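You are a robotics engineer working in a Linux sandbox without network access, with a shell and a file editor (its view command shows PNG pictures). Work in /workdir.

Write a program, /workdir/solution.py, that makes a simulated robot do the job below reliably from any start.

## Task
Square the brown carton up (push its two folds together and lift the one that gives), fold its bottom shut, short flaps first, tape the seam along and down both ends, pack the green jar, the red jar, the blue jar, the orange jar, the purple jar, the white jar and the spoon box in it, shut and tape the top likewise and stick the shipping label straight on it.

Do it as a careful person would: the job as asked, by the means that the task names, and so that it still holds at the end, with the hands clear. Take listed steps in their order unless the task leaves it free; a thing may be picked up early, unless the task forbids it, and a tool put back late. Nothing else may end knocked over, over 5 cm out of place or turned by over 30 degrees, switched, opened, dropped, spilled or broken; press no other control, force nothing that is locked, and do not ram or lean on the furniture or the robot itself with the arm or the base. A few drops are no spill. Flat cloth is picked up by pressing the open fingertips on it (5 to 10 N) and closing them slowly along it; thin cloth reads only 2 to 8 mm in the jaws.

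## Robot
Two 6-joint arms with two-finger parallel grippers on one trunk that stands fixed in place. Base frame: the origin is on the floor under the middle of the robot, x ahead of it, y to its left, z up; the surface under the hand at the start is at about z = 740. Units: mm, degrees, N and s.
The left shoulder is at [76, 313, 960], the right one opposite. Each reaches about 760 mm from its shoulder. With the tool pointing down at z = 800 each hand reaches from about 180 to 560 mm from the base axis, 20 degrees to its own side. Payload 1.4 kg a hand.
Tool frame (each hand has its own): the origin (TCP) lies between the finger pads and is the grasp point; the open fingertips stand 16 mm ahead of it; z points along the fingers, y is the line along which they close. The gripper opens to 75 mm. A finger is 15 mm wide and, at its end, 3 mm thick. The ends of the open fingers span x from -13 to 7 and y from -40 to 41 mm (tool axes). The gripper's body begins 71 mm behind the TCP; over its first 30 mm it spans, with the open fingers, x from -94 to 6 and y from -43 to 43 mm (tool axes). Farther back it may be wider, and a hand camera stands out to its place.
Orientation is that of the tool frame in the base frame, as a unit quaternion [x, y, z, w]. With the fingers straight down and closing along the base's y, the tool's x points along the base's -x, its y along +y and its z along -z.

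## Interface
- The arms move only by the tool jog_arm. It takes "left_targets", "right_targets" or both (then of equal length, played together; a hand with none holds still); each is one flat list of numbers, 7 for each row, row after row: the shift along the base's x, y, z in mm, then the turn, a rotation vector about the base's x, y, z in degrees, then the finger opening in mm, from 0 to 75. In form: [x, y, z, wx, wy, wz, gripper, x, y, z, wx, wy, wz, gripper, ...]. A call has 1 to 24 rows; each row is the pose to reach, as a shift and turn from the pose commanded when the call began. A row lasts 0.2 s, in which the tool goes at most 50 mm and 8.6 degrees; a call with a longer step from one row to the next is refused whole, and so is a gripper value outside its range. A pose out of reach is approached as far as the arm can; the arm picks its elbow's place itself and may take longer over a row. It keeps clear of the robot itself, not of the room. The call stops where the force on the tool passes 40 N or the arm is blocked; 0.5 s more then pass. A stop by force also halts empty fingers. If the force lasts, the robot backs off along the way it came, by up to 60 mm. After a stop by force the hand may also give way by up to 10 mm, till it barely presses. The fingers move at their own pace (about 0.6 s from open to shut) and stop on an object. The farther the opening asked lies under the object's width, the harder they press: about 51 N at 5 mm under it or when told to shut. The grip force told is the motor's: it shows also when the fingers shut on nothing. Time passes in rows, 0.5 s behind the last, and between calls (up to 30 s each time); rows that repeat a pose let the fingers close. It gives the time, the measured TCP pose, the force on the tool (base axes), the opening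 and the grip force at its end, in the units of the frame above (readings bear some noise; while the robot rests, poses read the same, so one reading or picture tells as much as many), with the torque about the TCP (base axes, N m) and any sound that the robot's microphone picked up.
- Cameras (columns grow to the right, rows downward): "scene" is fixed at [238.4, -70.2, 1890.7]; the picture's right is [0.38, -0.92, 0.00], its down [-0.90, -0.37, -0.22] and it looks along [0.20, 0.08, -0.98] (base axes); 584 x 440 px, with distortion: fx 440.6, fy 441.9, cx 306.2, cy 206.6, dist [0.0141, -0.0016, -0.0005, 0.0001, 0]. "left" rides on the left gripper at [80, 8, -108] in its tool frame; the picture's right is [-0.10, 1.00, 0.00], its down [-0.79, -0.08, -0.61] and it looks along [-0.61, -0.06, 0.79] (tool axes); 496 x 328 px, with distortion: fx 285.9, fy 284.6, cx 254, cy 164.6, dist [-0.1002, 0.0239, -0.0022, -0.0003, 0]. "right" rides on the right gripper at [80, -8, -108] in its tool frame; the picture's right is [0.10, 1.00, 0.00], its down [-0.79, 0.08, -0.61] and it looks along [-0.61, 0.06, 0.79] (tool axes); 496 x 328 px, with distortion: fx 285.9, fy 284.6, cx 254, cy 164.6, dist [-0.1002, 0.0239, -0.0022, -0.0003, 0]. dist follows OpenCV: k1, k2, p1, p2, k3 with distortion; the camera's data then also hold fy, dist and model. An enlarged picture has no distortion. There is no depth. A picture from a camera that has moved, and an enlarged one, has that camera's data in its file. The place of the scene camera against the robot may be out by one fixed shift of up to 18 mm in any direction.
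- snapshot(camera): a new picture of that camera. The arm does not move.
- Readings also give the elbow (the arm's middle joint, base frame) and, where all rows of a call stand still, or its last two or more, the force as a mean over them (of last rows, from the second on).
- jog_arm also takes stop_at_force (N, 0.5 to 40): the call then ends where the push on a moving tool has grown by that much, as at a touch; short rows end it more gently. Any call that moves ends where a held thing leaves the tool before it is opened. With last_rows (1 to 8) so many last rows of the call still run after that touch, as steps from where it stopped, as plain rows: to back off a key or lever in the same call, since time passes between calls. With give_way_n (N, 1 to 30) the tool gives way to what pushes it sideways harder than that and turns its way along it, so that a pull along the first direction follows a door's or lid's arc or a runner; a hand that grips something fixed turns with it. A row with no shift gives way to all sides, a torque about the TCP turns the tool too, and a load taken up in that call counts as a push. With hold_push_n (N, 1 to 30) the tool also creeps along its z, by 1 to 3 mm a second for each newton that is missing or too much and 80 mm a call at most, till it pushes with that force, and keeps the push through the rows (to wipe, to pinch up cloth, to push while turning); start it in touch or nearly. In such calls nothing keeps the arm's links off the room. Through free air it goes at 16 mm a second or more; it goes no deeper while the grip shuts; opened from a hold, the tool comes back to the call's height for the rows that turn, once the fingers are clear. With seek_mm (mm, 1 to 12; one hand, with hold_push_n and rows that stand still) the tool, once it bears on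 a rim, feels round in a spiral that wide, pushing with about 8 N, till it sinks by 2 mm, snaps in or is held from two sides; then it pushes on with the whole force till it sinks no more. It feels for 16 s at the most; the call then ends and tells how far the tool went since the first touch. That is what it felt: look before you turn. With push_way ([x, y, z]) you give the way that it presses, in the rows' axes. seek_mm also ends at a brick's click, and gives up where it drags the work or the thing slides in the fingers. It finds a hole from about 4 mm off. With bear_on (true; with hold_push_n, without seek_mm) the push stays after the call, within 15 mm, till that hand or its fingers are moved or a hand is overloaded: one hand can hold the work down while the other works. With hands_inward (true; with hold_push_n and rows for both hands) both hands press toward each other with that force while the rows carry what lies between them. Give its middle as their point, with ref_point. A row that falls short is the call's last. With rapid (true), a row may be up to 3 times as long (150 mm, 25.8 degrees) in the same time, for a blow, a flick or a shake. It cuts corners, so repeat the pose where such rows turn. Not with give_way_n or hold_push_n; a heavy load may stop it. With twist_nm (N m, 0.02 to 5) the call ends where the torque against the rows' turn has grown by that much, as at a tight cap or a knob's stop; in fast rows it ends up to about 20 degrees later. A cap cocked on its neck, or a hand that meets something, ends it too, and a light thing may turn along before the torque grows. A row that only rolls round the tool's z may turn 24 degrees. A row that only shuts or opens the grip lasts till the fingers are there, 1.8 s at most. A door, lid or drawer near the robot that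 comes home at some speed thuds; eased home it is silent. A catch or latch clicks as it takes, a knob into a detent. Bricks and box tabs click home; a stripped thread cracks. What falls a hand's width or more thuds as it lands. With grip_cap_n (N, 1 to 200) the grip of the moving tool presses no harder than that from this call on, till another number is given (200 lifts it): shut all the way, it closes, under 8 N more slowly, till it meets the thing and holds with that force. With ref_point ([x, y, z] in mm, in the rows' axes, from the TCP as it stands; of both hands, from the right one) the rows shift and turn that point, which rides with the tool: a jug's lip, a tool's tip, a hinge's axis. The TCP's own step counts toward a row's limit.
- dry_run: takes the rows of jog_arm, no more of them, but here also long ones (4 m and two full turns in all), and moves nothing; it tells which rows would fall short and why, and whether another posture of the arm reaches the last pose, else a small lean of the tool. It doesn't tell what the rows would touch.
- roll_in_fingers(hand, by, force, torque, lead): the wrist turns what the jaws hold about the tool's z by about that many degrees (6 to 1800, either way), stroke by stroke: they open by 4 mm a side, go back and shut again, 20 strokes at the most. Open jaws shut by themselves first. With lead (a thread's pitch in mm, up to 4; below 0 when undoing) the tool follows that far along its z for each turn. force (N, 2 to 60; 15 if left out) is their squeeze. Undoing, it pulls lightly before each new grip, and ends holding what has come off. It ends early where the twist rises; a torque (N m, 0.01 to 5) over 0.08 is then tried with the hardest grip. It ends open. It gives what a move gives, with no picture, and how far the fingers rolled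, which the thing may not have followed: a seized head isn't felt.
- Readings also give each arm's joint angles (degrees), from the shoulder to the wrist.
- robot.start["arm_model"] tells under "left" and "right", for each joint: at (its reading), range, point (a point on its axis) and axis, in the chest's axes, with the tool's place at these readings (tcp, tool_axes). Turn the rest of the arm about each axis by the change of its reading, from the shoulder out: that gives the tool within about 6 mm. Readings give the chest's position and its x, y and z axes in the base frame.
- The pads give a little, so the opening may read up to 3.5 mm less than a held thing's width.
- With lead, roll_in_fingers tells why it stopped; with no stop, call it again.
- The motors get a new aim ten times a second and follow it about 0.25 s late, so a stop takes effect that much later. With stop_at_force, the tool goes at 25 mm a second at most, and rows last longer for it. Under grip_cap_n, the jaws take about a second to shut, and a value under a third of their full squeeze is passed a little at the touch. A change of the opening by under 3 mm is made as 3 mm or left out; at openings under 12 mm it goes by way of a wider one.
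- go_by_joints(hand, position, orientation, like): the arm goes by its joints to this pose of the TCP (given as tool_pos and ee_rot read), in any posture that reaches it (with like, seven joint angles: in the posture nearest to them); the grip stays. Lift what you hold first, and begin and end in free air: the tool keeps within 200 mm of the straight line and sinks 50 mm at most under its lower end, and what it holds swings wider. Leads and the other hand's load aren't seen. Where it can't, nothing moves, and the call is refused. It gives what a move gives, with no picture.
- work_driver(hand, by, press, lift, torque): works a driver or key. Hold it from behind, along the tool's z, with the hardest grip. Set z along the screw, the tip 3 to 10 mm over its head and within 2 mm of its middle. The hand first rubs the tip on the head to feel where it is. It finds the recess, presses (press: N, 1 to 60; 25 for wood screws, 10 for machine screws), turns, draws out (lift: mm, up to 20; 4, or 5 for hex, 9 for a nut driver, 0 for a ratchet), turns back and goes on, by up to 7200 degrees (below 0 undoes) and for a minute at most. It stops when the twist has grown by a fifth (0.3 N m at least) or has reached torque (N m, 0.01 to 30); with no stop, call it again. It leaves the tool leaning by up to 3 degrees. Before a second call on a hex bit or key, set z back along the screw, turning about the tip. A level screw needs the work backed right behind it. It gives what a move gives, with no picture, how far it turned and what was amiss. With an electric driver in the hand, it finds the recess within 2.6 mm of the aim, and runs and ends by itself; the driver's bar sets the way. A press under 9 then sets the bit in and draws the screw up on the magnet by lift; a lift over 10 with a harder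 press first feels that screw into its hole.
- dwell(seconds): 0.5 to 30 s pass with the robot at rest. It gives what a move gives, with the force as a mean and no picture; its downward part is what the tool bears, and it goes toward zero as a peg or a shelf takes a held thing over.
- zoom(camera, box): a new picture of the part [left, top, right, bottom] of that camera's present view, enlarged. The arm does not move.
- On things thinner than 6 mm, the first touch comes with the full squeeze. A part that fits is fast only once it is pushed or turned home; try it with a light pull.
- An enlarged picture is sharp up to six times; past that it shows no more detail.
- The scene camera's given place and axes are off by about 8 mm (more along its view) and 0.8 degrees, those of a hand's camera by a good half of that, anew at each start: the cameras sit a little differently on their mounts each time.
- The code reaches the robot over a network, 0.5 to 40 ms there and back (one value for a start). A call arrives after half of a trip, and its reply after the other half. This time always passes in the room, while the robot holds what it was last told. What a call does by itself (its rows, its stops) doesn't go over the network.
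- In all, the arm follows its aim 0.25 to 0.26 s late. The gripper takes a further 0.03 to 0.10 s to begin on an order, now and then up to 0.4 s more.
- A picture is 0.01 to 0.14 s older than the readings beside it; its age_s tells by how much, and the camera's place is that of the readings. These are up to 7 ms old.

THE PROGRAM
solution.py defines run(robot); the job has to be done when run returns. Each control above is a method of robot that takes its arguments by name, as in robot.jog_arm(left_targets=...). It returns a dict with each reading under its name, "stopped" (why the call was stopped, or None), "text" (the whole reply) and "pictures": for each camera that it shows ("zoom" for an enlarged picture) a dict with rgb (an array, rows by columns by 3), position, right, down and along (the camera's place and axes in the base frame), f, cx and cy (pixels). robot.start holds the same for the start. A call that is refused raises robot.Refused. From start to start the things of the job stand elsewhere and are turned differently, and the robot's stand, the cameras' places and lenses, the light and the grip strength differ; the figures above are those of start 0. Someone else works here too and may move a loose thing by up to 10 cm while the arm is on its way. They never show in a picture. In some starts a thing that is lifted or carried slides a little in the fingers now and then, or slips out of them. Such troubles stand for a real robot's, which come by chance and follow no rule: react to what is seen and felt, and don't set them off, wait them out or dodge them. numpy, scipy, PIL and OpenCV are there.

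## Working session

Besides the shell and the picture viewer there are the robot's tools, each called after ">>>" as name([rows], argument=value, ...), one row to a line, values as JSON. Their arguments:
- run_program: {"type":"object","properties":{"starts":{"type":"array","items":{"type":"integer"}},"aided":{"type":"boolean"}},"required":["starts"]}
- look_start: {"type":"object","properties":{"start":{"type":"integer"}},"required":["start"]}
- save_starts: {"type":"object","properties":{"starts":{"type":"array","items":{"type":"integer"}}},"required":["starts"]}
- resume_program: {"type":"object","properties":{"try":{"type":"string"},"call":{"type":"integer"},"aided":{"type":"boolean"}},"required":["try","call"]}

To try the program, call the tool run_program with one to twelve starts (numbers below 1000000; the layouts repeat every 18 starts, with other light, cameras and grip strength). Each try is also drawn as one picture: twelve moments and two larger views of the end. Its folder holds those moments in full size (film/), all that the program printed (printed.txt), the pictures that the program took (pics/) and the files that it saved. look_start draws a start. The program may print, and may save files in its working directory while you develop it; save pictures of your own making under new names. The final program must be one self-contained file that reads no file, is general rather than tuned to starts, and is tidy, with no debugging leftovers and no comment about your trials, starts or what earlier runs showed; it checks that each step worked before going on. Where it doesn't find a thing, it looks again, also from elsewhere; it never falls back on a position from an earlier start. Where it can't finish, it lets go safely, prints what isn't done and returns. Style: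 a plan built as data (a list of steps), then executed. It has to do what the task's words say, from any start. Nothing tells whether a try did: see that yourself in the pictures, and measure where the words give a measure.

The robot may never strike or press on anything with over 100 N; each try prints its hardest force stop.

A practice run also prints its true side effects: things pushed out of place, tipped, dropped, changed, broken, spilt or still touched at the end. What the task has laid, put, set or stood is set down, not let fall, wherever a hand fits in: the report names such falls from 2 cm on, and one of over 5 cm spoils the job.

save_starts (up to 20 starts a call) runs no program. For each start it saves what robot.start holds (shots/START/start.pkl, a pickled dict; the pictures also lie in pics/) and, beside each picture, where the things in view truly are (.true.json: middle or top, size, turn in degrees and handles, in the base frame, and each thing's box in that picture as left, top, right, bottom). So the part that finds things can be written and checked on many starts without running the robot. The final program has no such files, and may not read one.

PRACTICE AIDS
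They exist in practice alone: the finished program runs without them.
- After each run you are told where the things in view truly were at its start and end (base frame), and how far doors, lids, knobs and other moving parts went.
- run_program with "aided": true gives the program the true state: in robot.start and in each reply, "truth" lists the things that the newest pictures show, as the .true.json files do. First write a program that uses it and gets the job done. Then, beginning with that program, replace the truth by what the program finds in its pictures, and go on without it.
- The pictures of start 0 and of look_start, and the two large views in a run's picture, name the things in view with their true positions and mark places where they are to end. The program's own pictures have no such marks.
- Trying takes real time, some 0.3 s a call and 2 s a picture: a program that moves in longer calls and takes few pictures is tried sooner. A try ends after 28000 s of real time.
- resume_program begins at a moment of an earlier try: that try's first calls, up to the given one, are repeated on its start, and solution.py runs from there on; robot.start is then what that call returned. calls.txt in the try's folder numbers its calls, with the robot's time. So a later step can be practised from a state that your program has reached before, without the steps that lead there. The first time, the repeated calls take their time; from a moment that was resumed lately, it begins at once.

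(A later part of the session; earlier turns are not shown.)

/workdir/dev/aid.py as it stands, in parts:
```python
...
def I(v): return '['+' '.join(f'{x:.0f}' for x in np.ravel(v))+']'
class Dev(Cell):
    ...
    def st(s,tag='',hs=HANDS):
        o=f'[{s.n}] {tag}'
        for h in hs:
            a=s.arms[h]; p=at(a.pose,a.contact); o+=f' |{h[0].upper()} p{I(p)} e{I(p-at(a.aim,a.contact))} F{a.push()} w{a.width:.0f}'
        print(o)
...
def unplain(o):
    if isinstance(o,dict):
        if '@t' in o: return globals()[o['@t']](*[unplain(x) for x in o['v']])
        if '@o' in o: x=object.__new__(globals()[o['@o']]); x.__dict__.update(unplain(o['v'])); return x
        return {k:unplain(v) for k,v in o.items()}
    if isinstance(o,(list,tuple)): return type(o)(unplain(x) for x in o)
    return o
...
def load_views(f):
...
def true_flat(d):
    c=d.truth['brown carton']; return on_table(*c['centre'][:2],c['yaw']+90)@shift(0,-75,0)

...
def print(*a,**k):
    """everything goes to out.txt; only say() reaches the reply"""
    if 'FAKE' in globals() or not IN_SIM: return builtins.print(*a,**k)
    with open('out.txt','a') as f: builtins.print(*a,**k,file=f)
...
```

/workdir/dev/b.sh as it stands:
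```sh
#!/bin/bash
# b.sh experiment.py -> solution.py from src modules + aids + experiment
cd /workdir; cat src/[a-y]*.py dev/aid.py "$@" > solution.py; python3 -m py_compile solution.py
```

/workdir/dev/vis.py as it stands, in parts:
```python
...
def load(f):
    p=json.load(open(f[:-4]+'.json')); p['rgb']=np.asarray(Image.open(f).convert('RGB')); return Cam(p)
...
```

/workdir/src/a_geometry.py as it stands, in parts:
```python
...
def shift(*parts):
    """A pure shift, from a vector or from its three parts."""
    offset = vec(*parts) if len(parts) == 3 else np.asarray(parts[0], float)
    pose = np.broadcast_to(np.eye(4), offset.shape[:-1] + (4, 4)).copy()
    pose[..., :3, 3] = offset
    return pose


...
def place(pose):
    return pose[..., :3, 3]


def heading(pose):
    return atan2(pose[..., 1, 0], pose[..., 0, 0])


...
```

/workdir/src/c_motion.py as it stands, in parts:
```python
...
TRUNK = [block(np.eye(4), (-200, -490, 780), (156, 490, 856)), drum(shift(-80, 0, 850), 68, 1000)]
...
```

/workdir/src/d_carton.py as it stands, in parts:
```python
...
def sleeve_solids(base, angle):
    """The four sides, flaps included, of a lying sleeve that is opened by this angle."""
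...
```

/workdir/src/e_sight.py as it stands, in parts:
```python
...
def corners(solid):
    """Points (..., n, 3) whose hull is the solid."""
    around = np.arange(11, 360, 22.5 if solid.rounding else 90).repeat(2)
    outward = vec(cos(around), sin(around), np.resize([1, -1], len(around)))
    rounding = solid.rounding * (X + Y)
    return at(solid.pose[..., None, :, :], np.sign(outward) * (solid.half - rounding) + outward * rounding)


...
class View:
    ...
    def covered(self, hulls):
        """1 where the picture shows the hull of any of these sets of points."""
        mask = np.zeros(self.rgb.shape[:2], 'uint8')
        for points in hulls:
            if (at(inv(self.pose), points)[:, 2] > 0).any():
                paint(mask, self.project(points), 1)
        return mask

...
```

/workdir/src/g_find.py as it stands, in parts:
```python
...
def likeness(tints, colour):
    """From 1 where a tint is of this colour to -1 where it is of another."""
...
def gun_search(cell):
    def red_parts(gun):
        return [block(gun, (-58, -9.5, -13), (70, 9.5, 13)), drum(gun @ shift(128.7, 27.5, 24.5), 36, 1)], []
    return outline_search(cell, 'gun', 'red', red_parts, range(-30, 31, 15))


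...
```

```bash
cd /workdir; cat src/n_tape.py src/o_pack.py src/p_label.py
```

```text
# ---------------------------------------------------------------------------------------------
# The tape gun. Its frame lies in the middle of the handle, x toward the roller, and z is up
# while it lies on the table.
# ---------------------------------------------------------------------------------------------

GUN_LEVEL, HANDLE_WIDTH = 29, 22
ROLLER, ROLLER_RADIUS = vec(235, -32, 0), 12.5
GUN_BALLS = np.array([(x, 0, 0, 17) for x in (-42, -15, 15, 45)]
                     + [(128.7 + 34 * cos(a), 28.3 + 34 * sin(a), z, 21) for a in range(0, 360, 45) for z in (-9, 9)]
                     + [(x, y, z, 10) for x, y in ((80, -15), (150, -22), (195, -25), (222, -15), (235, -32))
                        for z in (-19, 17)])
TAPE_DOWN, ROLLER_PUSH = 52, 7.5


def gun_solids(gun):
    return [block(gun, (-58, -11, -GUN_LEVEL), (75, 11, 18)), drum(gun @ shift(128.7, 28.3, -GUN_LEVEL), 54, 60),
            block(gun, (150, -45, -GUN_LEVEL), (248, 10, 26))]


def gun_grasp(turned, lean, reach=30):
    """The tool's pose on the handle; `turned` puts the hand's camera on the roller's side."""
    return shift(reach, 0, -19) @ rot(Y, -np.asarray(lean)) @ rot(Z, 180 * turned) @ DOWN @ shift(0, 0, -TIP)


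def gun_load(grasp):
    return Load(4.6, at(inv(grasp), (120, 12, 0)), carried(inv(grasp), GUN_BALLS))


def tape_way(seam):
    """Gun poses for a strip up one end, along the seam and down the other end, and the way it presses.

    `seam` lies on the middle of the shut flaps, x in the direction of travel.
    """
    end, r = LONG / 2 + CARD, ROLLER_RADIUS
    stations = [(-end - 25, -TAPE_DOWN, 180, 92), (-end, -TAPE_DOWN, 180, 92), (-end, -7, 180, 90),
                (-end, -7, 150, 90), (7 - end, 0, 120, 90), (7 - end, 0, 90, 90), (-55, 0, 90, 90),
                (-5, 0, 90, 88), (40, 0, 90, 68), (82, 0, 90, 50), (end - 7, 0, 90, 46), (end - 7, 0, 60, 44),
                (end, -7, 30, 42), (end, -7, 0, 40), (end, -TAPE_DOWN, 0, 40), (end + 8, -TAPE_DOWN, 0, 66),
                (end + 35, -TAPE_DOWN + 10, 0, 66)]
    s, up, facing, raised = np.array(stations, float).T
    normal = vec(cos(facing), 0, sin(facing))
    guns = shift(vec(s, 0, up) + r * normal) @ rot(Y, 180 - raised) @ rot(X, -90) @ shift(-ROLLER)
    return seam @ guns, -along(seam, normal)


def gun_lifts(grasps):
    """Ways down onto the handle for these tool poses."""
    return shift(0, 0, vec(70, 35, 0)) @ grasps


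def plan_gun_turn(cell, gun, lean):
    """Where to lay the gun so that the hand can take it the other way round."""
    c = choices(turn=range(30, 100, 10), x=range(-90, 91, 30), y=range(-120, 61, 30))
    spots = gun @ shift(c.x, c.y, 0) @ rot(Z, c.turn)
    room = gap(carried(spots[:, 0], GUN_BALLS), cell.solids('table', 'gun'))
    backward = np.maximum(0, 70 - at(inv(gun) @ spots[:, 0], (128.7, 28.3, 0))[:, 0])
    cost = 2 - np.clip(room / 20, 0, 2) + backward / 20 + (np.hypot(c.x, c.y) / 800 + c.turn / 400).ravel()
    ways = np.concatenate([gun_lifts(spots @ gun_grasp(turned, turned * lean)) for turned in (0, 1)], 1)
    return spots[cell.choose('right', ways, 50, np.where(room > 8, cost, np.inf), without=['gun']).number, 0]


def take_gun(cell, gun, grasp):
    arm = cell.arms['right']
    above, _, down = gun_lifts(gun @ grasp)
    cell.travel('right', above, 50)
    cell.move(speed=15, hold=1, right=Aim(down))
    expect(abs(cell.grip('right', 0) - HANDLE_WIDTH) < 5, 'the hand missed the tape gun')
    del cell.things['gun']
    arm.load = gun_load(grasp)
    cell.move(speed=12, right=[Aim(down), Aim(above)])


def lay_gun(cell, gun, grasp):
    arm = cell.arms['right']
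    above, _, down = gun_lifts(gun @ grasp)
    cell.travel('right', above)
    cell.move(speed=10, right=[Aim(shift(0, 0, 8) @ down), Aim(down)])
    arm.load = NO_LOAD
    cell.move(hold=1, right=Aim(down))
    cell.grip('right', 50)
    cell.move(speed=20, right=Aim(above))
    cell.things['gun'] = gun_solids(gun)


def lid(box):
    """The frame in the middle of the shut upper flaps, x along the seam toward the left hand."""
    return box @ rot(Z, 90 * sides_by_hand(box, SHORT_FLAPS)['left']) @ shift(0, 0, LONG_WALL / 2 + CARD)


def lid_solid(seam):
    return block(seam, (-LONG / 2 - CARD, -SHORT / 2 - CARD, -LONG_WALL), (LONG / 2 + CARD, SHORT / 2 + CARD, 0))


# Fingertips coming down on the lid: their heights and, where each takes one of the long flaps,
# their opening and the force that the flaps need.
DESCENT, SPREAD, FLAP_SPRINGS = vec(75, 38, 25, 12, 0), vec(66, 66, 54, 46, 42), vec(0, 0, 4, 8, 11)


def press_options(cell, hand, seam, spots, opening, others):
    """Ways for fingertips to come down on one of these spots of the lid, clear of the balls `others`."""
    shut = not np.any(opening)
    c = choices(spot=range(len(spots)), spin=range(0, 360, 30 if shut else 180), lean=range(-60, 61, 15),
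                tilt=range(-60, 61, 20) if shut else (0,))
    x, y = np.array(spots, float)[c.spot.astype(int)].transpose(2, 0, 1)
    poses = seam @ shift(x, y, DESCENT) @ rot(X, c.tilt) @ rot(Y, c.lean) @ rot(Z, c.spin) @ DOWN @ shift(-1, 0, -TIP)
    nearest = spatial.cKDTree(others[..., :3].reshape(-1, 3))
    balls = arm_balls(hand, poses[:, ::4], np.max(opening))
    apart, which = nearest.query(balls[..., :3], 4)
    apart = (apart - others[..., 3].ravel()[which] - balls[..., 3:]).min((1, 2, 3))
    cost = np.hypot(c.lean, c.tilt).ravel() / 150 + np.where(apart > 10, np.maximum(0, 0.9 - apart / 35), np.inf)
    return cell.options(hand, poses, opening, cost, without=['carton'], touched=[lid_solid(seam)])


def bear_down(cell, hand, option, force, springs=(0, 0, 0, 0, 0)):
    """Comes down on the lid, which resists with the forces `springs` on the way, and stays there pressing."""
    cell.travel(hand, option.way[0], option.opening[0])
    aims = [Aim(pose, opening, -spring * Z) for pose, opening, spring in zip(option.way, option.opening, springs)]
    cell.move(speed=10, **{hand: [*aims, Aim(None, None, -0.8 * force * Z)]})
    cell.press(hand, -Z, force, most=8); cell.st('borne', [hand])
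    expect(norm(at(cell.arms[hand].pose - option.way[-1], TIP * Z)) < 18, f'the {hand} hand slid off the lid')


def let_up(cell, hand, sideways=0 * Z):
    pose = cell.arms[hand].aim
    cell.move(speed=12, **{hand: [Aim(None), Aim(shift(0, 0, 12) @ pose), Aim(shift(sideways + 60 * Z) @ pose)]})


# The left hand holds the flaps shut up to this station, and the box still from that one on.
TACKED, CROSSED = 7, 9
TAPE_GRASP, TURN_GRASP = gun_grasp(1, 20), gun_grasp(0, 0)


def plan_tape(cell):
    """The merit of taping the box where it stands, and the left hand's two holds."""
    arm, seam = cell.arms['right'], lid(cell.box)
    guns, _ = tape_way(seam)
    poses = guns @ TAPE_GRASP
    balls = np.concatenate([arm_balls('right', poses, HANDLE_WIDTH), carried(guns, GUN_BALLS)], -2)
    joints = arm.joints_for(poses)
    score = merit(joint_room(joints).min(), min(gap(balls, cell.solids('carton', 'gun')).min(),
                                                arm.trunk_room(joints).min()))
    if np.isfinite(score):
        first = press_options(cell, 'left', seam, [(72, 0), (86, 0)], SPREAD, balls[:TACKED + 1])
        second = press_options(cell, 'left', seam, [(x, -55) for x in (-40, 20, 80)], 0, balls[CROSSED:])
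        if first and second:
            return weakest(score, first[0].merit, second[0].merit), (first[0], second[0])
    return -np.inf, None


def tape(cell):
    """Runs a strip over the seam with the gun in the right hand, while the left holds the flaps down."""
    arm, seam = cell.arms['right'], lid(cell.box)
    first, second = best(plan_tape(cell))
    print([(o.merit.round(2), I(at(inv(seam) @ o.way[-1], TIP * Z)), along(inv(seam), o.way[-1][:3, 2])) for o in (first, second)])
    guns, presses = tape_way(seam)
    onward = np.cross(presses, along(seam, Y))
    forces = [0 * Z, *(ROLLER_PUSH * presses + 1.5 * onward)[1:-2], 4 * presses[-2], 0 * Z]
    aims = [Aim(gun @ TAPE_GRASP, None, force) for gun, force in zip(guns, forces)]
    bear_down(cell, 'left', first, 19, FLAP_SPRINGS); cell.snap('scene'); cell.ang()
    cell.set_box(upper=SHUT)
    cell.travel('right', shift(0, 0, 40) @ aims[0].pose)
    arm.contact = at(inv(TAPE_GRASP), ROLLER)
    cell.move(speed=12, hold=1, right=[aims[0], Aim(aims[1].pose)])
    cell.move(speed=8, hold=4, right=aims[1]); tape_rep(cell, seam, 1)
    cell.move(speed=7, hold=1, right=aims[2:TACKED + 1]); tape_rep(cell, seam, TACKED)
    let_up(cell, 'left', along(seam, 40 * X))
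    cell.go_home('left')
    cell.move(speed=9, hold=1, right=aims[TACKED + 1:CROSSED + 1]); tape_rep(cell, seam, CROSSED)
    bear_down(cell, 'left', second, 16)
    cell.move(speed=8, hold=1, right=aims[CROSSED + 1:-2]); tape_rep(cell, seam, 'down')
    cell.move(speed=8, hold=1, right=aims[-2:]); tape_rep(cell, seam, 'cut')
    arm.contact = TIP * Z
    let_up(cell, 'left')
    cell.go_home('left')
    cell.move(speed=15, right=Aim(shift(0, 0, 110) @ arm.aim))
# ---------------------------------------------------------------------------------------------
# Packing. An item's frame lies in the middle of its foot.
# ---------------------------------------------------------------------------------------------

SPOON_BOX = 'spoon box'
ITEMS = ('green jar', 'red jar', 'blue jar', 'orange jar', 'purple jar', 'white jar', SPOON_BOX)
JAR_RADIUS, JAR_HEIGHT, SPOON_SIZE = 24, 56, vec(115, 34, 32)
FLOOR = -SHORT_WALL / 2
# Where each item is lowered into the box and where it is slid to, x toward the left hand.
PATTERN = (((60, 10), (85, 27)), ((45, -20), (85, -27)), ((10, 15), (37.5, 27)), ((-3, -20), (37.5, -27)),
           ((-36, 15), (-10.5, 27)), ((-50, -20), (-10.5, -27)), ((-80, 0), (-67, 0)))


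def item_solids(name, pose):
    if name == SPOON_BOX:
        return [block(pose, SPOON_SIZE * vec(-0.5, -0.5, 0), SPOON_SIZE * vec(0.5, 0.5, 1))]
    return [drum(pose, JAR_RADIUS, JAR_HEIGHT)]


def item_balls(name):
    if name == SPOON_BOX:
        return vec(np.linspace(-42, 42, 5), 0, 17, 17)
    return vec(0, 0, vec(24, 36), 24)


def item_width(name):
    return SPOON_SIZE[1] if name == SPOON_BOX else 2 * JAR_RADIUS


Hold = namedtuple('Hold', 'lean offset depth')


def item_grasp(name, hold, tilt=0):
    """The tool's pose on an item: leaning, off its middle, the pads this deep under its top."""
    height = SPOON_SIZE[2] if name == SPOON_BOX else JAR_HEIGHT
    return (shift(-hold.offset, 0, height - hold.depth) @ rot(X, tilt) @ rot(Y, -hold.lean) @ DOWN
            @ shift(0, 0, 8 - TIP))


def packing_holds(name):
    if name == SPOON_BOX:
        return [Hold(lean, offset, 6) for lean in (-8, 0, 10, 20) for offset in (20, 32, 44)]
    return [Hold(lean, 0, 10) for lean in (-16, -8, 0, 8, 16, 24)]


def moving_holds(name):
    if name == SPOON_BOX:
        return [Hold(lean, offset, 13) for lean in (0, 15, -15, 30, 45) for offset in (0, -35, 35)]
    return [Hold(lean, 0, 18 - lean / 6) for lean in (0, 15, -15, 30, 42, 52, 58, 63)]


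def item_spins(name):
    return range(0, 360, 180 if name == SPOON_BOX else 15)


def table_options(cell, hand, name, pose, hold, taking=True):
    """Ways down to an item's place on the table, and back up. The jaws straighten a skew spoon box."""
    slack = (0, -12, 12, -25, 25) if name == SPOON_BOX and taking else (0,)
    c = choices(spin=item_spins(name), opening=(75, item_width(name) + 14), slant=(0, 0.6), skew=slack,
                tilt=slack if hold.depth > 10 else (0,))
    away = unit((place(pose) - place(cell.box)) * (X + Y))
    lifts = shift(vec(85, 45, 15, 0)[:, None] * (Z + c.slant[..., None] * away))
    offset = shift(-hold.offset, 0, 0)
    poses = lifts @ pose @ rot(Z, c.spin) @ offset @ rot(Z, c.skew) @ inv(offset) @ item_grasp(name, hold, c.tilt)
    own = gap(carried(lifts[:, :2] @ pose, item_balls(name)), cell.solids('table', name)).min(-1)
    cost = (75 - c.opening) / 60 * (1 + np.abs(c.skew)) + (np.abs(c.skew) + np.abs(c.tilt)) / 40 + c.slant / 4
    return cell.options(hand, poses, c.opening, np.where(own > 0, cost.ravel(), np.inf), without=[name])


def pack_options(cell, hand, name, hold):
    """Ways to lower an item into the box and slide it to its place, nudging its neighbours along."""
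    c = choices(spin=item_spins(name), tilt=(0, -8, 8) if name == SPOON_BOX else (0,), back=(0, -8, 12))
    floor = cell.box @ rot(Z, 90 * sides_by_hand(cell.box, SHORT_FLAPS)['left']) @ shift(0, 0, FLOOR)
    start, end = PATTERN[ITEMS.index(name)]
    entry = -60 * SIDE[hand]
    stops = np.array([(entry, 0, 175), (start[0], start[1] / 2, 100), (*start, 42), (*end, 5),
                      (*end, 3 * (name == SPOON_BOX)), (*end, 30), (end[0], 0, 90), (entry, 0, 150)])
    stops = stops - c.back[..., None] * np.isin(range(8), (1, 2))[:, None] * X
    grasp = item_grasp(name, hold, c.tilt)
    poses = floor @ shift(stops) @ rot(Z, 90 + c.spin) @ grasp
    packed = ITEMS[:ITEMS.index(name)]
    inside = [solid for other in packed for solid in cell.things[other]]
    around = cell.solids('table', name, *packed)
    fingers, own = carried(poses, finger_balls(item_width(name))), carried(poses @ inv(grasp), item_balls(name))
    free = np.min([gap(carried(poses, HAND_BODY), around + inside).min(-1), gap(fingers, around).min(-1) + 5,
                   gap(fingers[:, 2], inside) + 3, gap(own[:, 2], around + inside)], 0)
    nudge = np.maximum(0, -gap(fingers[:, 4], inside))
    merits = merit(joint_room(cell.arms[hand].joints_for(poses)).min(-1), 2 * free) - nudge / 20
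    merits = merits - np.ravel(np.abs(c.tilt) + np.abs(c.back)) / 100
    return [Option(merits[n], n, poses[n], 0) for n in np.argsort(-merits)[:1] if np.isfinite(merits[n])]


def take_item(cell, hand, name, hold, option):
    arm = cell.arms[hand]
    cell.travel(hand, option.way[0], option.opening[0])
    cell.move(speed=15, hold=1, **{hand: map(Aim, option.way[1:])})
    width = cell.grip(hand, 0); cell.st('gripped', [hand])
    expect(abs(width - item_width(name)) < 6, f'the hand missed the {name}')
    del cell.things[name]
    arm.load = Load(1.2, 0 * Z, carried(inv(item_grasp(name, hold)), item_balls(name)))
    cell.move(speed=15, **{hand: map(Aim, option.way[-2::-1])})


def leave_item(cell, hand, name, hold, way_in, opening, way_out):
    arm = cell.arms[hand]
    cell.travel(hand, way_in[0])
    cell.move(speed=18, hold=1, **{hand: map(Aim, way_in[1:-2])}); cell.st('down', [hand])
    cell.move(speed=8, hold=1, **{hand: map(Aim, way_in[-2:])}); cell.st('slid', [hand])
    arm.load = NO_LOAD
    cell.grip(hand, opening)
    cell.move(speed=15, **{hand: map(Aim, way_out)})
    cell.set_item(name, way_in[-1] @ inv(item_grasp(name, hold)))


def move_item(cell, name, suits):
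    """Sets an item down on a bare place of the table whose pose `suits` gives a good merit."""
    takes = [(options[0].merit - abs(hold.lean) / 150, hand, hold, options[0])
             for hand in HANDS for hold in moving_holds(name)
             if (options := table_options(cell, hand, name, cell.items[name], hold))]
    takes = sorted(takes, key=lambda take: -take[0])[:3]
    c = choices(x=range(200, 600, 30), y=range(-260, 480, 30), yaw=range(0, 180, 45 if name == SPOON_BOX else 180))
    spots = on_table(c.x, c.y, c.yaw)[:, 0]
    room = gap(carried(spots, item_balls(name)), cell.solids('table', name))
    costs = np.abs(norm(place(spots) - BASE['left']) - 440) / 100 + norm(place(spots) - place(cell.items[name])) / 300
    costs = np.where((room > 20) & (cell.inside_table(place(spots)) > 10), costs - np.minimum(room, 70) / 30, np.inf)
    plans = []
    for spot in spots[np.argsort(costs)[:np.isfinite(costs).sum()]]:
        worth = suits(spot)
        plans += [(worth + score + puts[0].merit, (hand, hold, take, puts[0])) for score, hand, hold, take in takes
                  if np.isfinite(worth) and (puts := table_options(cell, hand, name, spot, hold, taking=False))]
        if len(plans) > 10:
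            break
    hand, hold, take, put = best(*plans)
    print('move', name, hand, hold, take.merit.round(2), put.merit.round(2), I(place(put.way[-1])))
    take_item(cell, hand, name, hold, take)
    leave_item(cell, hand, name, hold, put.way, put.opening[0], put.way[-2::-1])
    cell.go_home(hand)


def pack(cell, name):
    puts = [(hand, hold, options[0]) for hand in HANDS for hold in packing_holds(name)
            if (options := pack_options(cell, hand, name, hold))]
    puts = sorted(puts, key=lambda put: -put[2].merit)[:6]

    def plan_from(pose):
        return max([(put.merit + takes[0].merit, (hand, hold, takes[0], put)) for hand, hold, put in puts
                    if (takes := table_options(cell, hand, name, pose, hold))],
                   key=lambda plan: plan[0], default=(-np.inf, None))

    print(name, [(hand[0], *hold[:2], round(float(put.merit), 1)) for hand, hold, put in puts], plan_from(cell.items[name])[0])
    if puts and plan_from(cell.items[name])[0] < puts[0][2].merit + 1:
        move_item(cell, name, lambda pose: plan_from(pose)[0])
        find_items(cell)
    hand, hold, take, put = best(plan_from(cell.items[name]))
    print(hand, hold, take.merit.round(2), put.merit.round(2))
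    take_item(cell, hand, name, hold, take)
    leave_item(cell, hand, name, hold, put.way[:5], item_width(name) + 5, put.way[5:])
    cell.go_home(hand)
# ---------------------------------------------------------------------------------------------
# The label. Its frame lies in its middle, x along it from the free end toward the feeder.
# ---------------------------------------------------------------------------------------------

LABEL_LONG, LABEL_WIDE, LABEL_FREE, LABEL_LEVEL = 114, 76, 28, 75


def feeder_solids(label):
    return [block(label, (-33, -60, -LABEL_LEVEL), (85, 60, -1))]


def label_solid(label):
    return block(label, (-LABEL_LONG / 2, -LABEL_WIDE / 2, 0), (LABEL_LONG / 2, LABEL_WIDE / 2, 0.2))


def label_pinches():
    """Tool poses that pinch the label's free end, in a frame on the line where that end bends."""
    c = choices(y=(-20, 0, 20), swing=range(-60, 61, 15), dip=(20, 30, 40), roll=(-90, 90))
    pinches = (rot(Y, c.dip) @ shift(-16, c.y, 0) @ rot(Z, c.swing) @ rot(Y, -90) @ rot(Z, c.roll)
               @ DOWN @ shift(0, 0, -TIP))
    return pinches, (c.dip / 60 + np.abs(c.swing) / 200).ravel() - 0.6


def label_goals(box):
    """Places for the label: on one long flap, its long side along the seam."""
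    return [lid(box) @ rot(Z, turn) @ shift(0, y, 0) for turn in (0, 180) for y in (-33, 33)]


def wipe_options(cell, hand, goal, start, end):
    """Ways to stroke along the label with shut fingertips that trail behind the hand."""
    c = choices(spin=range(0, 360, 30), lean=(5, 20, 35, 50), tilt=range(-45, 46, 15))
    stops = shift(vec(start, start, start, end, end), 0, vec(50, 15, 0, 0, 50))
    poses = (goal @ stops @ rot(X, c.tilt) @ rot(Y, np.sign(end - start) * c.lean) @ rot(Z, c.spin)
             @ DOWN @ shift(-1, 0, -TIP))
    return cell.options(hand, poses, 0, np.hypot(c.lean - 25, c.tilt) / 200, without=['carton'],
                        touched=[lid_solid(lid(cell.box))])


def plan_label(cell):
    """The right hand's ways to the label and onto the box, and the left hand's hold on it."""
    pinches, cost = label_pinches()
    takes = cell.label @ shift(LABEL_FREE - LABEL_LONG / 2, 0, 2) @ pinches
    level = shift(0, 0, place(cell.label)[2] - at(takes, TIP * Z)[..., 2]) @ takes
    takes = np.concatenate([shift(along(cell.label, -35 * X)) @ level, level, takes], 1)
    taking = merit(*cell.room('right', takes, 26, without=['feeder'], touched=cell.things['feeder']))
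    hanging, heights = LABEL_LONG - LABEL_FREE, vec(80, 55, 36, 18, 2)
    rolling = shift(LABEL_LONG / 2 - np.sqrt(hanging ** 2 - np.minimum(heights, 55) ** 2), 0, heights)
    rolling = np.array([*rolling, shift(-28, 0, 4) @ rolling[-1], shift(-60, 0, 50) @ rolling[-1]])
    plans = []
    for goal in label_goals(cell.box):
        lays = cell.options('right', goal @ rolling @ pinches, 10, cost + np.maximum(0, 2 - taking),
                            without=['carton'], touched=[lid_solid(lid(cell.box))])
        wipes = wipe_options(cell, 'right', goal, -5, -LABEL_LONG / 2 - 5)
        for lay in lays[:8:2]:
            busy = arm_balls('right', lay.way[4:], 10)
            holds = press_options(cell, 'left', goal, [(45, -15), (45, 15)], 0, busy)[:10]
            score, ways = cell.pair([hold._replace(way=hold.way[-1:], opening=0, number=n)
                                     for n, hold in enumerate(holds)], wipes)
            if ways:
                plans.append((weakest(lay.merit, score),
                              (takes[lay.number], lay, ways['right'], holds[ways['left'].number])))
    return top(plans)


def stick_label(cell):
    """Peels the label off its feeder, rolls it onto the lid from its far end and strokes it down."""
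    arm = cell.arms['right']
    take, lay, wipe, hold = best(plan_label(cell))
    print(lay.merit, wipe.merit, hold.merit, lay.way[-1][:3, 2], wipe.way[0][:3, 2], hold.way[0][:3, 2])
    cell.travel('right', take[0], 26)
    cell.move(speed=10, hold=1, right=map(Aim, take[1:]))
    cell.grip('right', 0)
    cell.move(speed=10, right=[Aim(shift(along(cell.label, step)) @ take[-1]) for step in ((-5, 0, 12), (-30, 0, 100))])
    drooping = cell.label @ shift(LABEL_FREE - LABEL_LONG / 2, 0, 2) @ rot(Y, 40)
    arm.load = Load(0, 0 * Z, carried(inv(take[-1]) @ drooping, vec(vec(20, 55, 90).repeat(2), [-28, 28] * 3, 0, 15)))
    cell.travel('right', lay.way[0]); label_rep(cell, 'over')
    arm.load = NO_LOAD
    cell.move(speed=7, hold=1, right=map(Aim, lay.way[1:5])); label_rep(cell, 'laid')
    bear_down(cell, 'left', hold, 12)
    cell.grip('right', 8)
    cell.move(speed=7, right=map(Aim, lay.way[5:])); label_rep(cell, 'out')
    cell.travel('right', wipe.way[0], 0)
    cell.move(speed=8, right=[Aim(pose, 0, -force * Z) for pose, force in zip(wipe.way, (0, 0, 4, 4, 0))])
    label_rep(cell, 'wiped')
    cell.go_home('right')
    let_up(cell, 'left')
    cell.go_home('left')
```

```bash
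cd /workdir; cat dev/aid.py dev/x16.py dev/fake.py dev/replay.py
```

```text
# ---- development aids (never in the final program)
import pickle, time
np.set_printoptions(precision=1, suppress=True, linewidth=170)
def I(v): return '['+' '.join(f'{x:.0f}' for x in np.ravel(v))+']'
class Dev(Cell):
    def __init__(s,robot,cal=None):
        IN_SIM.append(1); Cell.__init__(s,robot); s.log=[]; s.n=0; s.truth={}; s.x={}; s.see(robot.start)
        if 'scene' in robot.start.get('pictures',{}): s.scene={k:v for k,v in robot.start['pictures']['scene'].items() if k!='rgb'}
    def see(s,r):
        s.t=r.get('t',getattr(s,'t',0)); s.fresh={t['name'] for t in r.get('truth',[])}
        for t in r.get('truth',[]): s.truth[t['name']]=t
    def call(s,control,**kw):
        r=Cell.call(s,control,**kw); s.n+=1; s.see(r)
        extra=[l for l in r['text'].split('\n') if l and not any(l.startswith(k) for k in('stops so','t:','left_','right_','chest','left joints','right joints'))]
        if extra and control=='jog_arm' and not('stop_at_force' in kw and len(extra)==1): print(f'[{s.n}]',[e[:150] for e in extra])
        s.log.append(dict({k:v for k,v in r.items() if k not in('pictures','text','arm_model')},n=s.n,control=control,cams={c:{k:v for k,v in p.items() if k!='rgb'} for c,p in r.get('pictures',{}).items()},
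            arms={h:dict(pose=a.pose,reading=a.reading,errors=a.errors) for h,a in s.arms.items()}))
        return r
    def mark(s,name):
        """state for resume_program"""
        st={k:v for k,v in s.__dict__.items() if k not in('robot','log','views')}
        open(f'state_{name}.pkl','wb').write(pickle.dumps(plain(st))); print(f'[mark {name}: call {s.n} t={s.t:.0f}]')
    def save(s): pickle.dump(s.log,open('log.pkl','wb'))
    def snap(s,c): return s.call('snapshot',camera=c)['pictures'][c]
    def zoom_at(s,p,size):
        c=s.scene; d=np.asarray(p,float)-c['position']; z=d@c['along']; u=c['cx']+c['f']*(d@c['right'])/z; v=c['cy']+c['f']*(d@c['down'])/z
        w=min(size*c['f']/z/2,219); u=np.clip(u,w*1.32,584-w*1.32); v=np.clip(v,w,440-w)
        return s.call('zoom',camera='scene',box=[int(b) for b in(max(0,u-w*1.32),v-w,min(584,u+w*1.32),v+w)])
    def st(s,tag='',hs=HANDS):
        o=f'[{s.n}] {tag}'
        for h in hs:
            a=s.arms[h]; p=at(a.pose,a.contact); o+=f' |{h[0].upper()} p{I(p)} e{I(p-at(a.aim,a.contact))} F{a.push()} w{a.width:.0f}'
        print(o)
    def ang(s,tag=''):
        print('   ',tag,' '.join(f"{''.join(w[0] for w in n.split()[2:])}={t['now']:.0f}{'' if n in s.fresh else '?'}" for n,t in sorted(s.truth.items(),key=lambda x:x[0][::-1]) if 'now' in t and 'carton' in n and n not in('brown carton back wall',) and abs(t['now'])>1.5),
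              *[f"{I(t['centre'])} y{t['yaw']:.0f} t{t['tilt']}" for n,t in s.truth.items() if n=='brown carton'])
def plain(o):
    if isinstance(o,tuple) and hasattr(o,'_fields'): return {'@t':type(o).__name__,'v':[plain(x) for x in o]}
    if isinstance(o,dict): return {k:plain(v) for k,v in o.items()}
    if isinstance(o,(list,tuple)): return type(o)(plain(x) for x in o)
    if type(o).__name__ in globals() and hasattr(o,'__dict__'): return {'@o':type(o).__name__,'v':plain(o.__dict__)}
    return o
def unplain(o):
    if isinstance(o,dict):
        if '@t' in o: return globals()[o['@t']](*[unplain(x) for x in o['v']])
        if '@o' in o: x=object.__new__(globals()[o['@o']]); x.__dict__.update(unplain(o['v'])); return x
        return {k:unplain(v) for k,v in o.items()}
    if isinstance(o,(list,tuple)): return type(o)(unplain(x) for x in o)
    return o
def resume(robot,run,name):
    import glob; IN_SIM.append(1)
    d=object.__new__(Dev); d.__dict__.update(unplain(pickle.load(open(glob.glob(f'/workdir/runs/{run}*/state_{name}.pkl')[0],'rb')))); d.robot=robot; d.log=[]; d.views=[]
    return d
def truth_things(d):
    for n,t in d.truth.items():
        T=on_table(*t['centre'][:2],t.get('yaw',0)) if 'centre' in t else None
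        if n.endswith('jar'): d.things[n]=[drum(T,24,56)]
        if n=='spoon box': d.things[n]=[block(T,(-58,-17,0),(58,17,32))]
def true_box(d,bottom_up):
    """pose of the upright carton (z up) from the truth"""
    t=d.truth['brown carton']
    c=np.array(t['centre'],float); near=d.guess
    yaw=heading(near)+wrap(t['yaw']-heading(near),180); y=along(rot(Z,yaw),Y); s=np.sign((place(near)-c)@y)
    T=shift(c+s*76.75*y)@rot(Z,yaw); T[2,3]=TABLE+(HALF_FLAT if bottom_up else 49); return T
def true_gun(d):
    g=d.truth['red tape gun']; return on_table(*g['handles'][0][:2],g['yaw'])@shift(0,0,GUN_LEVEL)
def gun_now(d,tag=''):
    g=d.truth['red tape gun']; a=d.arms['right']; G=a.pose@inv(d.grasp)
    print(tag,'gun',I(g['centre']),I(g['handles'][0]),g['yaw'],g['tilt'],'' if 'red tape gun' in d.fresh else 'STALE','model',I(at(G,(92.7,17.8,0))),I(place(G)))
def tape_rep(d,seam,tag,pic=230):
    R=d.arms['right']; r=d.call('dwell',seconds=.6); p=at(inv(seam)@R.pose,R.contact); Gn=inv(seam)@R.pose@inv(d.grasp)
    print(tag,'roller',I(p),'e',I(atan2(-Gn[2,0],-Gn[0,0])),'axis',I(100*Gn[:3,2]),'F',along(inv(seam),R.push()),'felt',along(inv(seam),-np.array(r['right_mean force'])-4.6*Z),'w',r['right_width'],end='')
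    if pic: d.zoom_at(at(R.pose,R.contact),pic)
    d.ang()
def label_rep(d,tag,size=260):
    d.zoom_at(at(lid(d.box),(0,0,20)),size); t=d.truth['shipping label']; print(tag,I(at(inv(lid(d.box)),t['centre'])),round(wrap(t['yaw']-90-heading(d.box),180)),t['tilt'],t['foot_top_z'],'' if t['name'] in d.fresh else 'STALE'); d.ang()

_take_view=take_view
def take_view(cell,hand,pose=None):
    v=_take_view(cell,hand,pose); v.n=cell.n; v.truth={k:cell.truth[k] for k in cell.fresh}; v.tag=getattr(cell,'tag',''); v.errors=cell.arms[hand].errors.copy(); v.width=cell.arms[hand].width; v.tool=cell.arms[hand].reading
    VIEWS.append(v); return v
VIEWS=[]
def save_views():
    out=[]
    for v in VIEWS:
        o={k:x for k,x in v.__dict__.items() if k!='tints'}; o['clear']=cv2.imencode('.png',np.uint8(o['clear']*255))[1]; o['rgb']=cv2.imencode('.png',np.ascontiguousarray(o['rgb']))[1]; out.append(plain(o))
    pickle.dump(out,open('views.pkl','wb'))
def load_views(f):
    V=[]
    for o in pickle.load(open(f,'rb')):
        v=object.__new__(View); v.__dict__.update(unplain(o)); v.clear=np.float32(cv2.imdecode(v.clear,-1)/255); v.rgb=cv2.imdecode(v.rgb,-1); V.append(v)
        if hasattr(v,'distortion'):
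            K=np.vstack([np.c_[np.diag(v.focus),v.centre],Z]); m,_=cv2.initUndistortRectifyMap(K,np.array(v.distortion,float),None,K,v.rgb.shape[1::-1],cv2.CV_32FC2)
            v.rgb=cv2.remap(v.rgb,m,None,cv2.INTER_CUBIC); v.clear=np.float32(cv2.remap(v.clear,m,None,cv2.INTER_NEAREST))
        v.tints=v.against_table()
    return V
def true_flat(d):
    c=d.truth['brown carton']; return on_table(*c['centre'][:2],c['yaw']+90)@shift(0,-75,0)

import builtins
def print(*a,**k):
    """everything goes to out.txt; only say() reaches the reply"""
    if 'FAKE' in globals() or not IN_SIM: return builtins.print(*a,**k)
    with open('out.txt','a') as f: builtins.print(*a,**k,file=f)
def say(*a): builtins.print(*a)
IN_SIM=[]
def compare_truth(d):
    """perceived places against the truth, after a rigid fit (kept as d.gauge: mine -> true)"""
    T=d.truth; P={n:(place(d.items[n]),T[n]['centre']) for n in ITEMS if n in T}
    P.update(flat=(place(d.sleeve),T['brown carton']['centre']),gun=(place(d.gun),T['red tape gun']['handles'][0]),label=(place(d.label),T['shipping label']['centre']))
    A,B=[np.array([[*p[k][:2],0] for p in P.values()]) for k in(0,1)]
    r=least_squares(lambda x:(at(shift(*x[:2],0)@rot(Z,x[2]),A)-B)[:,:2].ravel(),np.zeros(3),loss='soft_l1'); d.gauge=shift(*r.x[:2],0)@rot(Z,r.x[2])
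    return f'gauge{r.x} '+' '.join(f'{n[:3]}{I(e)}' for n,e in zip(P,r.fun.reshape(-1,2)))+' yaw'+str(vec(wrap(heading(d.sleeve)-T['brown carton']['yaw']-90),wrap(heading(d.gun)-T['red tape gun']['yaw']),wrap(heading(d.label)-T['shipping label']['yaw']-90),wrap(heading(d.items[SPOON_BOX])-T[SPOON_BOX]['yaw'],180))+r.x[2])
def run(robot):
    d=cell=Dev(robot); t0=time.time()
    try:
        calibrate(d); print('calibrated',d.t,time.time()-t0); survey(d); print('surveyed',d.t,time.time()-t0); print(compare_truth(d)); d.mark('seen')
        d.touch=[]
        for h in HANDS:
            c=choices(x=range(200,700,20),y=range(-500,500,20),lean=(0,25)); P=on_table(c.x,c.y)@rot(Z,atan2(c.y-BASE[h][1],c.x-60))@shift(0,0,vec(60,4))@rot(Y,-c.lean)@DOWN@shift(4.5,0,-TIP)
            cost=np.where(d.inside_table(place(P[:,0]))>-15,norm(place(P[:,0])-flat_middle(d))/400+c.lean[:,0]/60,np.inf)
            o=d.choose(h,P,0,cost); d.travel(h,o.way[0],0); d.move(speed=15,hold=1,**{h:Aim(o.way[1])}); a=d.arms[h]; d.press(h,-Z,5,25); d.touch.append((h,a.joints)); print('table',h,at(a.pose,TOUCH_POINT),d.felt(h))
            d.move(**{h:Aim(o.way[0])}); d.go_home(h)
        d.mark('felt')
    except Exception:
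        import traceback; print(traceback.format_exc()); say(traceback.format_exc()[-300:])
    finally: save_views()
"""runs solution.py against a kinematic stand-in (no physics) to catch errors"""
import sys,pickle,numpy as np,os
sys.path.insert(0,'/workdir'); os.chdir('/tmp')
import solution as S
class Fake:
    class Refused(Exception): pass
    def __init__(s,start):
        s.start=pickle.load(open(f'/workdir/shots/{start}/start.pkl','rb'))
        sys.path.insert(0,'/workdir/dev'); import lay
        s.start['truth']=list({**lay.truth(11),**lay.truth(start)}.values()); s.r=dict(s.start); s.T={h:S.Arm(h,s.start).reading for h in S.HANDS}; s.rows=0
    def jog_arm(s,**kw):
        n=0
        for h in S.HANDS:
            if h+'_targets' in kw:
                rows=np.reshape(kw[h+'_targets'],(-1,7)); n=len(rows); r=rows[-1]; T=S.twist([0,0,0,*r[3:6]])@s.T[h]; T[:3,3]=s.T[h][:3,3]+r[:3]; s.T[h]=T; q=S.inverse(h,T)
                s.r.update({h+'_tool_pos':list(T[:3,3]),h+'_ee_rot':list(S.Rotation.from_matrix(T[:3,:3]).as_quat()),h+'_width':r[6],h+'_joint angles':[*q[:2],0,*q[2:]]})
        s.r.update(t=s.r['t']+.5+.2*n,stopped=None,text='',pictures={}); return dict(s.r)
    def snapshot(s,camera): return dict(s.r,pictures=s.start['pictures'])
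    def zoom(s,camera,box): return dict(s.r,pictures={'zoom':s.start['pictures'][camera]})
    def dwell(s,seconds): return dict(s.r,**{h+'_mean force':[0,0,0] for h in S.HANDS})
S.FAKE=True; S.expect=lambda *a:None
_res=S.resume
def resume(robot,run,name):
    d=_res(robot,run,name); robot.start['truth']=robot.r['truth']=list(d.truth.values()); robot.T={h:a.command for h,a in d.arms.items()}
    robot.jog_arm(**{h+'_targets':[0,0,0,0,0,0,a.opening] for h,a in d.arms.items()}); return d
S.resume=resume
S.run(Fake(int(sys.argv[1]) if len(sys.argv)>1 else 6))
"""fake robot whose pictures are replaced by the recorded views of a run (for catching errors in the perception flow)"""
import sys; sys.argv=sys.argv[:2]; run=sys.argv[1]; sys.argv[1]=run.split('start')[1]
sys.path.insert(0,'/workdir'); import solution as S,pickle,numpy as np
V=S.load_views(f'/workdir/runs/{run}/views.pkl'); T=S.unplain(pickle.load(open(f'/workdir/runs/{run}/state_seen.pkl','rb')))['truth']; used=set()
def pick(cell,hand,tags):
    cell.truth=T; c=[k for k,v in enumerate(V) if v.hand==hand and v.tag in tags]; k=([k for k in c if k not in used] or c)[0]; used.add(k); v=V[k]; v.pose=v.corrected(cell.arms[hand].errors); return v
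_look,_var=S.look,S.varied_views
def look(cell,hand,target,distance,name=None,unlike=()):
    _look(cell,hand,target,distance,name,unlike); return pick(cell,hand,{'gun':['gun'],'feeder':['label'],'unknown':['survey'] if distance==450 else ['white jar','spoon box','purple jar']}.get(name,[name,'survey']))
S.look=look; S.varied_views=lambda cell,hand,t,n:[pick(cell,hand,['carton' if n==7 else 'board']) for _ in _var(cell,hand,t,n)]
exec(open('/workdir/dev/fake.py').read())
```

```bash
cd /workdir; dev/b.sh dev/x16.py; cat > dev/t43.py <<'E'
import sys; sys.path.insert(0,'/workdir'); from solution import *
run='057_start14'
V=load_views(f'/workdir/runs/{run}/views.pkl'); st=unplain(pickle.load(open(f'/workdir/runs/{run}/state_seen.pkl','rb')))
G=[v for v in V if v.tag=='gun']; print(len(G),[ (v.hand,I(place(v.pose))) for v in G]); print(st['truth']['red tape gun'], st['truth']['brown carton'])
E
python3 dev/t43.py; time python3 dev/replay.py 057_start14
```

```text
2 [('right', '[491 -266 1054]'), ('right', '[520 -435 1008]')]
{'name': 'red tape gun', 'centre': [556.0, -266.0, 769.0], 'size': [307.0, 125.0, 58.0], 'yaw': -2.0, 'tilt': 0, 'foot_top_z': [740.0, 798.0], 'handles': [[462.0, -281.0, 769.0]]} {'name': 'brown carton', 'centre': [518.0, 53.0, 742.0], 'size': [220.0, 91.0, 4.0], 'yaw': -90.0, 'tilt': 0, 'foot_top_z': [740.0, 743.0]}
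board [12.6  9.3] 239 [-132.3  238.8]
[132] felt |L p[485 107 732] e[-0 0 0] F[-0.  0.  0.] w0
[0. 0. 0.] [488.9 104.9 731.5]
[167] felt |R p[484 -122 731] e[-0 -0 -0] F[-0. -0.  0.] w0
[0. 0. 0.] [ 488.2 -120.2  731.5]
board [12.9  9.2] 244 [-132.2  239.2]
calibrated 148.39999999999986 19.89552879333496
green jar 0.85 red jar 0.8 blue jar 0.77 orange jar 0.74 purple jar 0.76 white jar 0.66 surveyed 185.6999999999999 27.35709571838379
gauge[ 0.6 -1.4  0. ] gre[-1 0] red[-1 1] blu[-3 0] ora[1 -1] pur[0 2] whi[0 0] spo[0 1] fla[1 0] gun[45 -86] lab[-1 -2] yaw[-0.2 -2.8 -0.5 -1. ]
[mark seen: call 207 t=186]
table left [359.9  20.1 719. ] [0. 0. 0.]
table right [360.  20. 719.] [0. 0. 0.]
[mark felt: call 277 t=225]
real	0m30.764s
user	0m33.879s
sys	0m1.755s
```

```bash
cd /workdir; cat > dev/t43.py <<'E'
import sys; sys.path.insert(0,'/workdir'); from solution import *
run='057_start14'
V=load_views(f'/workdir/runs/{run}/views.pkl'); st=unplain(pickle.load(open(f'/workdir/runs/{run}/state_seen.pkl','rb')))
G=[v for v in V if v.tag=='gun']
d=object.__new__(Dev); d.things={}; d.truth=st['truth']
for v in G: print(np.round(v.errors,1))
near=shift(468,-297,769)
s=gun_search(d); f=s(G,near); print(I(place(f.pose)),heading(f.pose),f.sure)
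d.things['carton']=sleeve_solids(true_flat(d)@shift(0,75,0),2)
f=s(G,near); print(I(place(f.pose)),heading(f.pose),f.sure)
cv2.imwrite('pics/m.png',np.vstack([np.hstack([v.rgb[...,::-1],np.dstack([np.uint8(127+127*likeness(v.tints,'red')*v.clear)]*3)]) for v in G]))
E
python3 dev/t43.py; cat runs/057_start14/printed.txt | head -30
```

```text
[ 0.8  0.5 -0.7 -2.3  1.9 -1.1  1.5  4.1 11.5 -0.2 -0.2 -0.3 -9.9  0.8  7.5]
[ 0.8  0.5 -0.7 -2.3  1.9 -1.1  1.5  4.1 11.5 -0.2 -0.2 -0.3 -9.9  0.8  7.5]
[461 -280 769] -1.6875 True
[461 -280 769] -1.6875 True
flat [518 -22 740] 0.0 t 30.3
t 149.9 real 126.63164925575256
pts[333 515] per view [  0  35  73 142  99  33  16 133  42  93 171 205 197 214 200 175 178 267 451 276 166 183 188 354 181 185 181 204 187 165] miss 0.17 dz 5.0
left [515 202 753] [0.] 4.0:5.5/0 2.4:4.4/1 0.8:3.0/1 -0.8:1.2/1 -2.4:0.2/1 -4.0:-1.4/0 -5.6:-2.4/4 -7.2:-2.4/5
right [415 -499 755] [0.] 4.0:6.2/1 2.4:4.6/1 0.8:2.6/1 -0.8:1.2/0 -2.4:0.4/1 -4.0:-0.0/5 -5.6:-0.3/6 -7.2:-0.6/8
t 240.9 real 218.84724617004395
[mark seen: call 163 t=241]
```

View /workdir/pics/m.png

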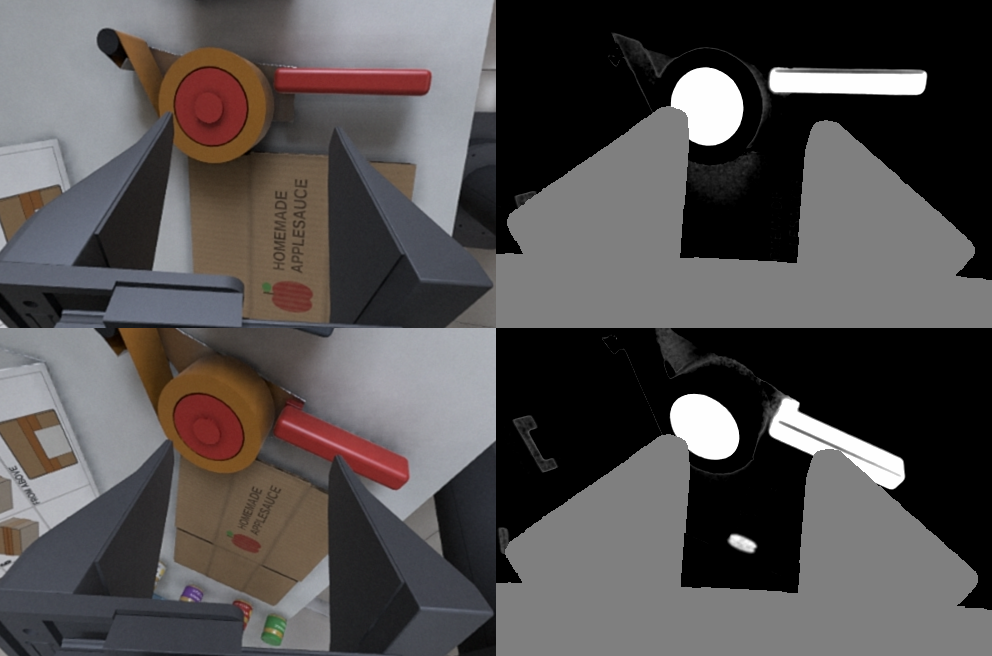

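```bash
cd /workdir; cat > dev/t43.py <<'E'
import sys; sys.path.insert(0,'/workdir'); from solution import *
run='057_start14'
V=load_views(f'/workdir/runs/{run}/views.pkl'); st=unplain(pickle.load(open(f'/workdir/runs/{run}/state_seen.pkl','rb')))
G=[v for v in V if v.tag=='gun']
d=object.__new__(Dev); d.things={}; d.truth=st['truth']
near=shift(468,-297,769)
s=gun_search(d)
d.things['robot']=TRUNK
f=s(G,near); print(I(place(f.pose)),heading(f.pose),f.sure)
for v in G: print([v.covered([corners(t)]).mean() for t in TRUNK])
for g in ((468,-297),(470,-290),(480,-310),(455,-300),(440,-280),(500,-250)):
    f=s(G,shift(*g,769)); print(g,I(place(f.pose)),heading(f.pose),f.sure)
E
python3 dev/t43.py
```

```text
[461 -280 769] -1.6875 True
[np.float64(0.0), np.float64(0.0)]
[np.float64(0.006251229346970889), np.float64(0.0)]
(468, -297) [461 -280 769] -1.6875 True
(470, -290) [461 -280 769] -1.96875 True
(480, -310) [461 -280 769] -2.0625 True
(455, -300) [461 -280 769] -1.96875 True
(440, -280) [460 -280 769] -2.2500000000000004 True
(500, -250) [461 -280 769] -1.6875 True
```

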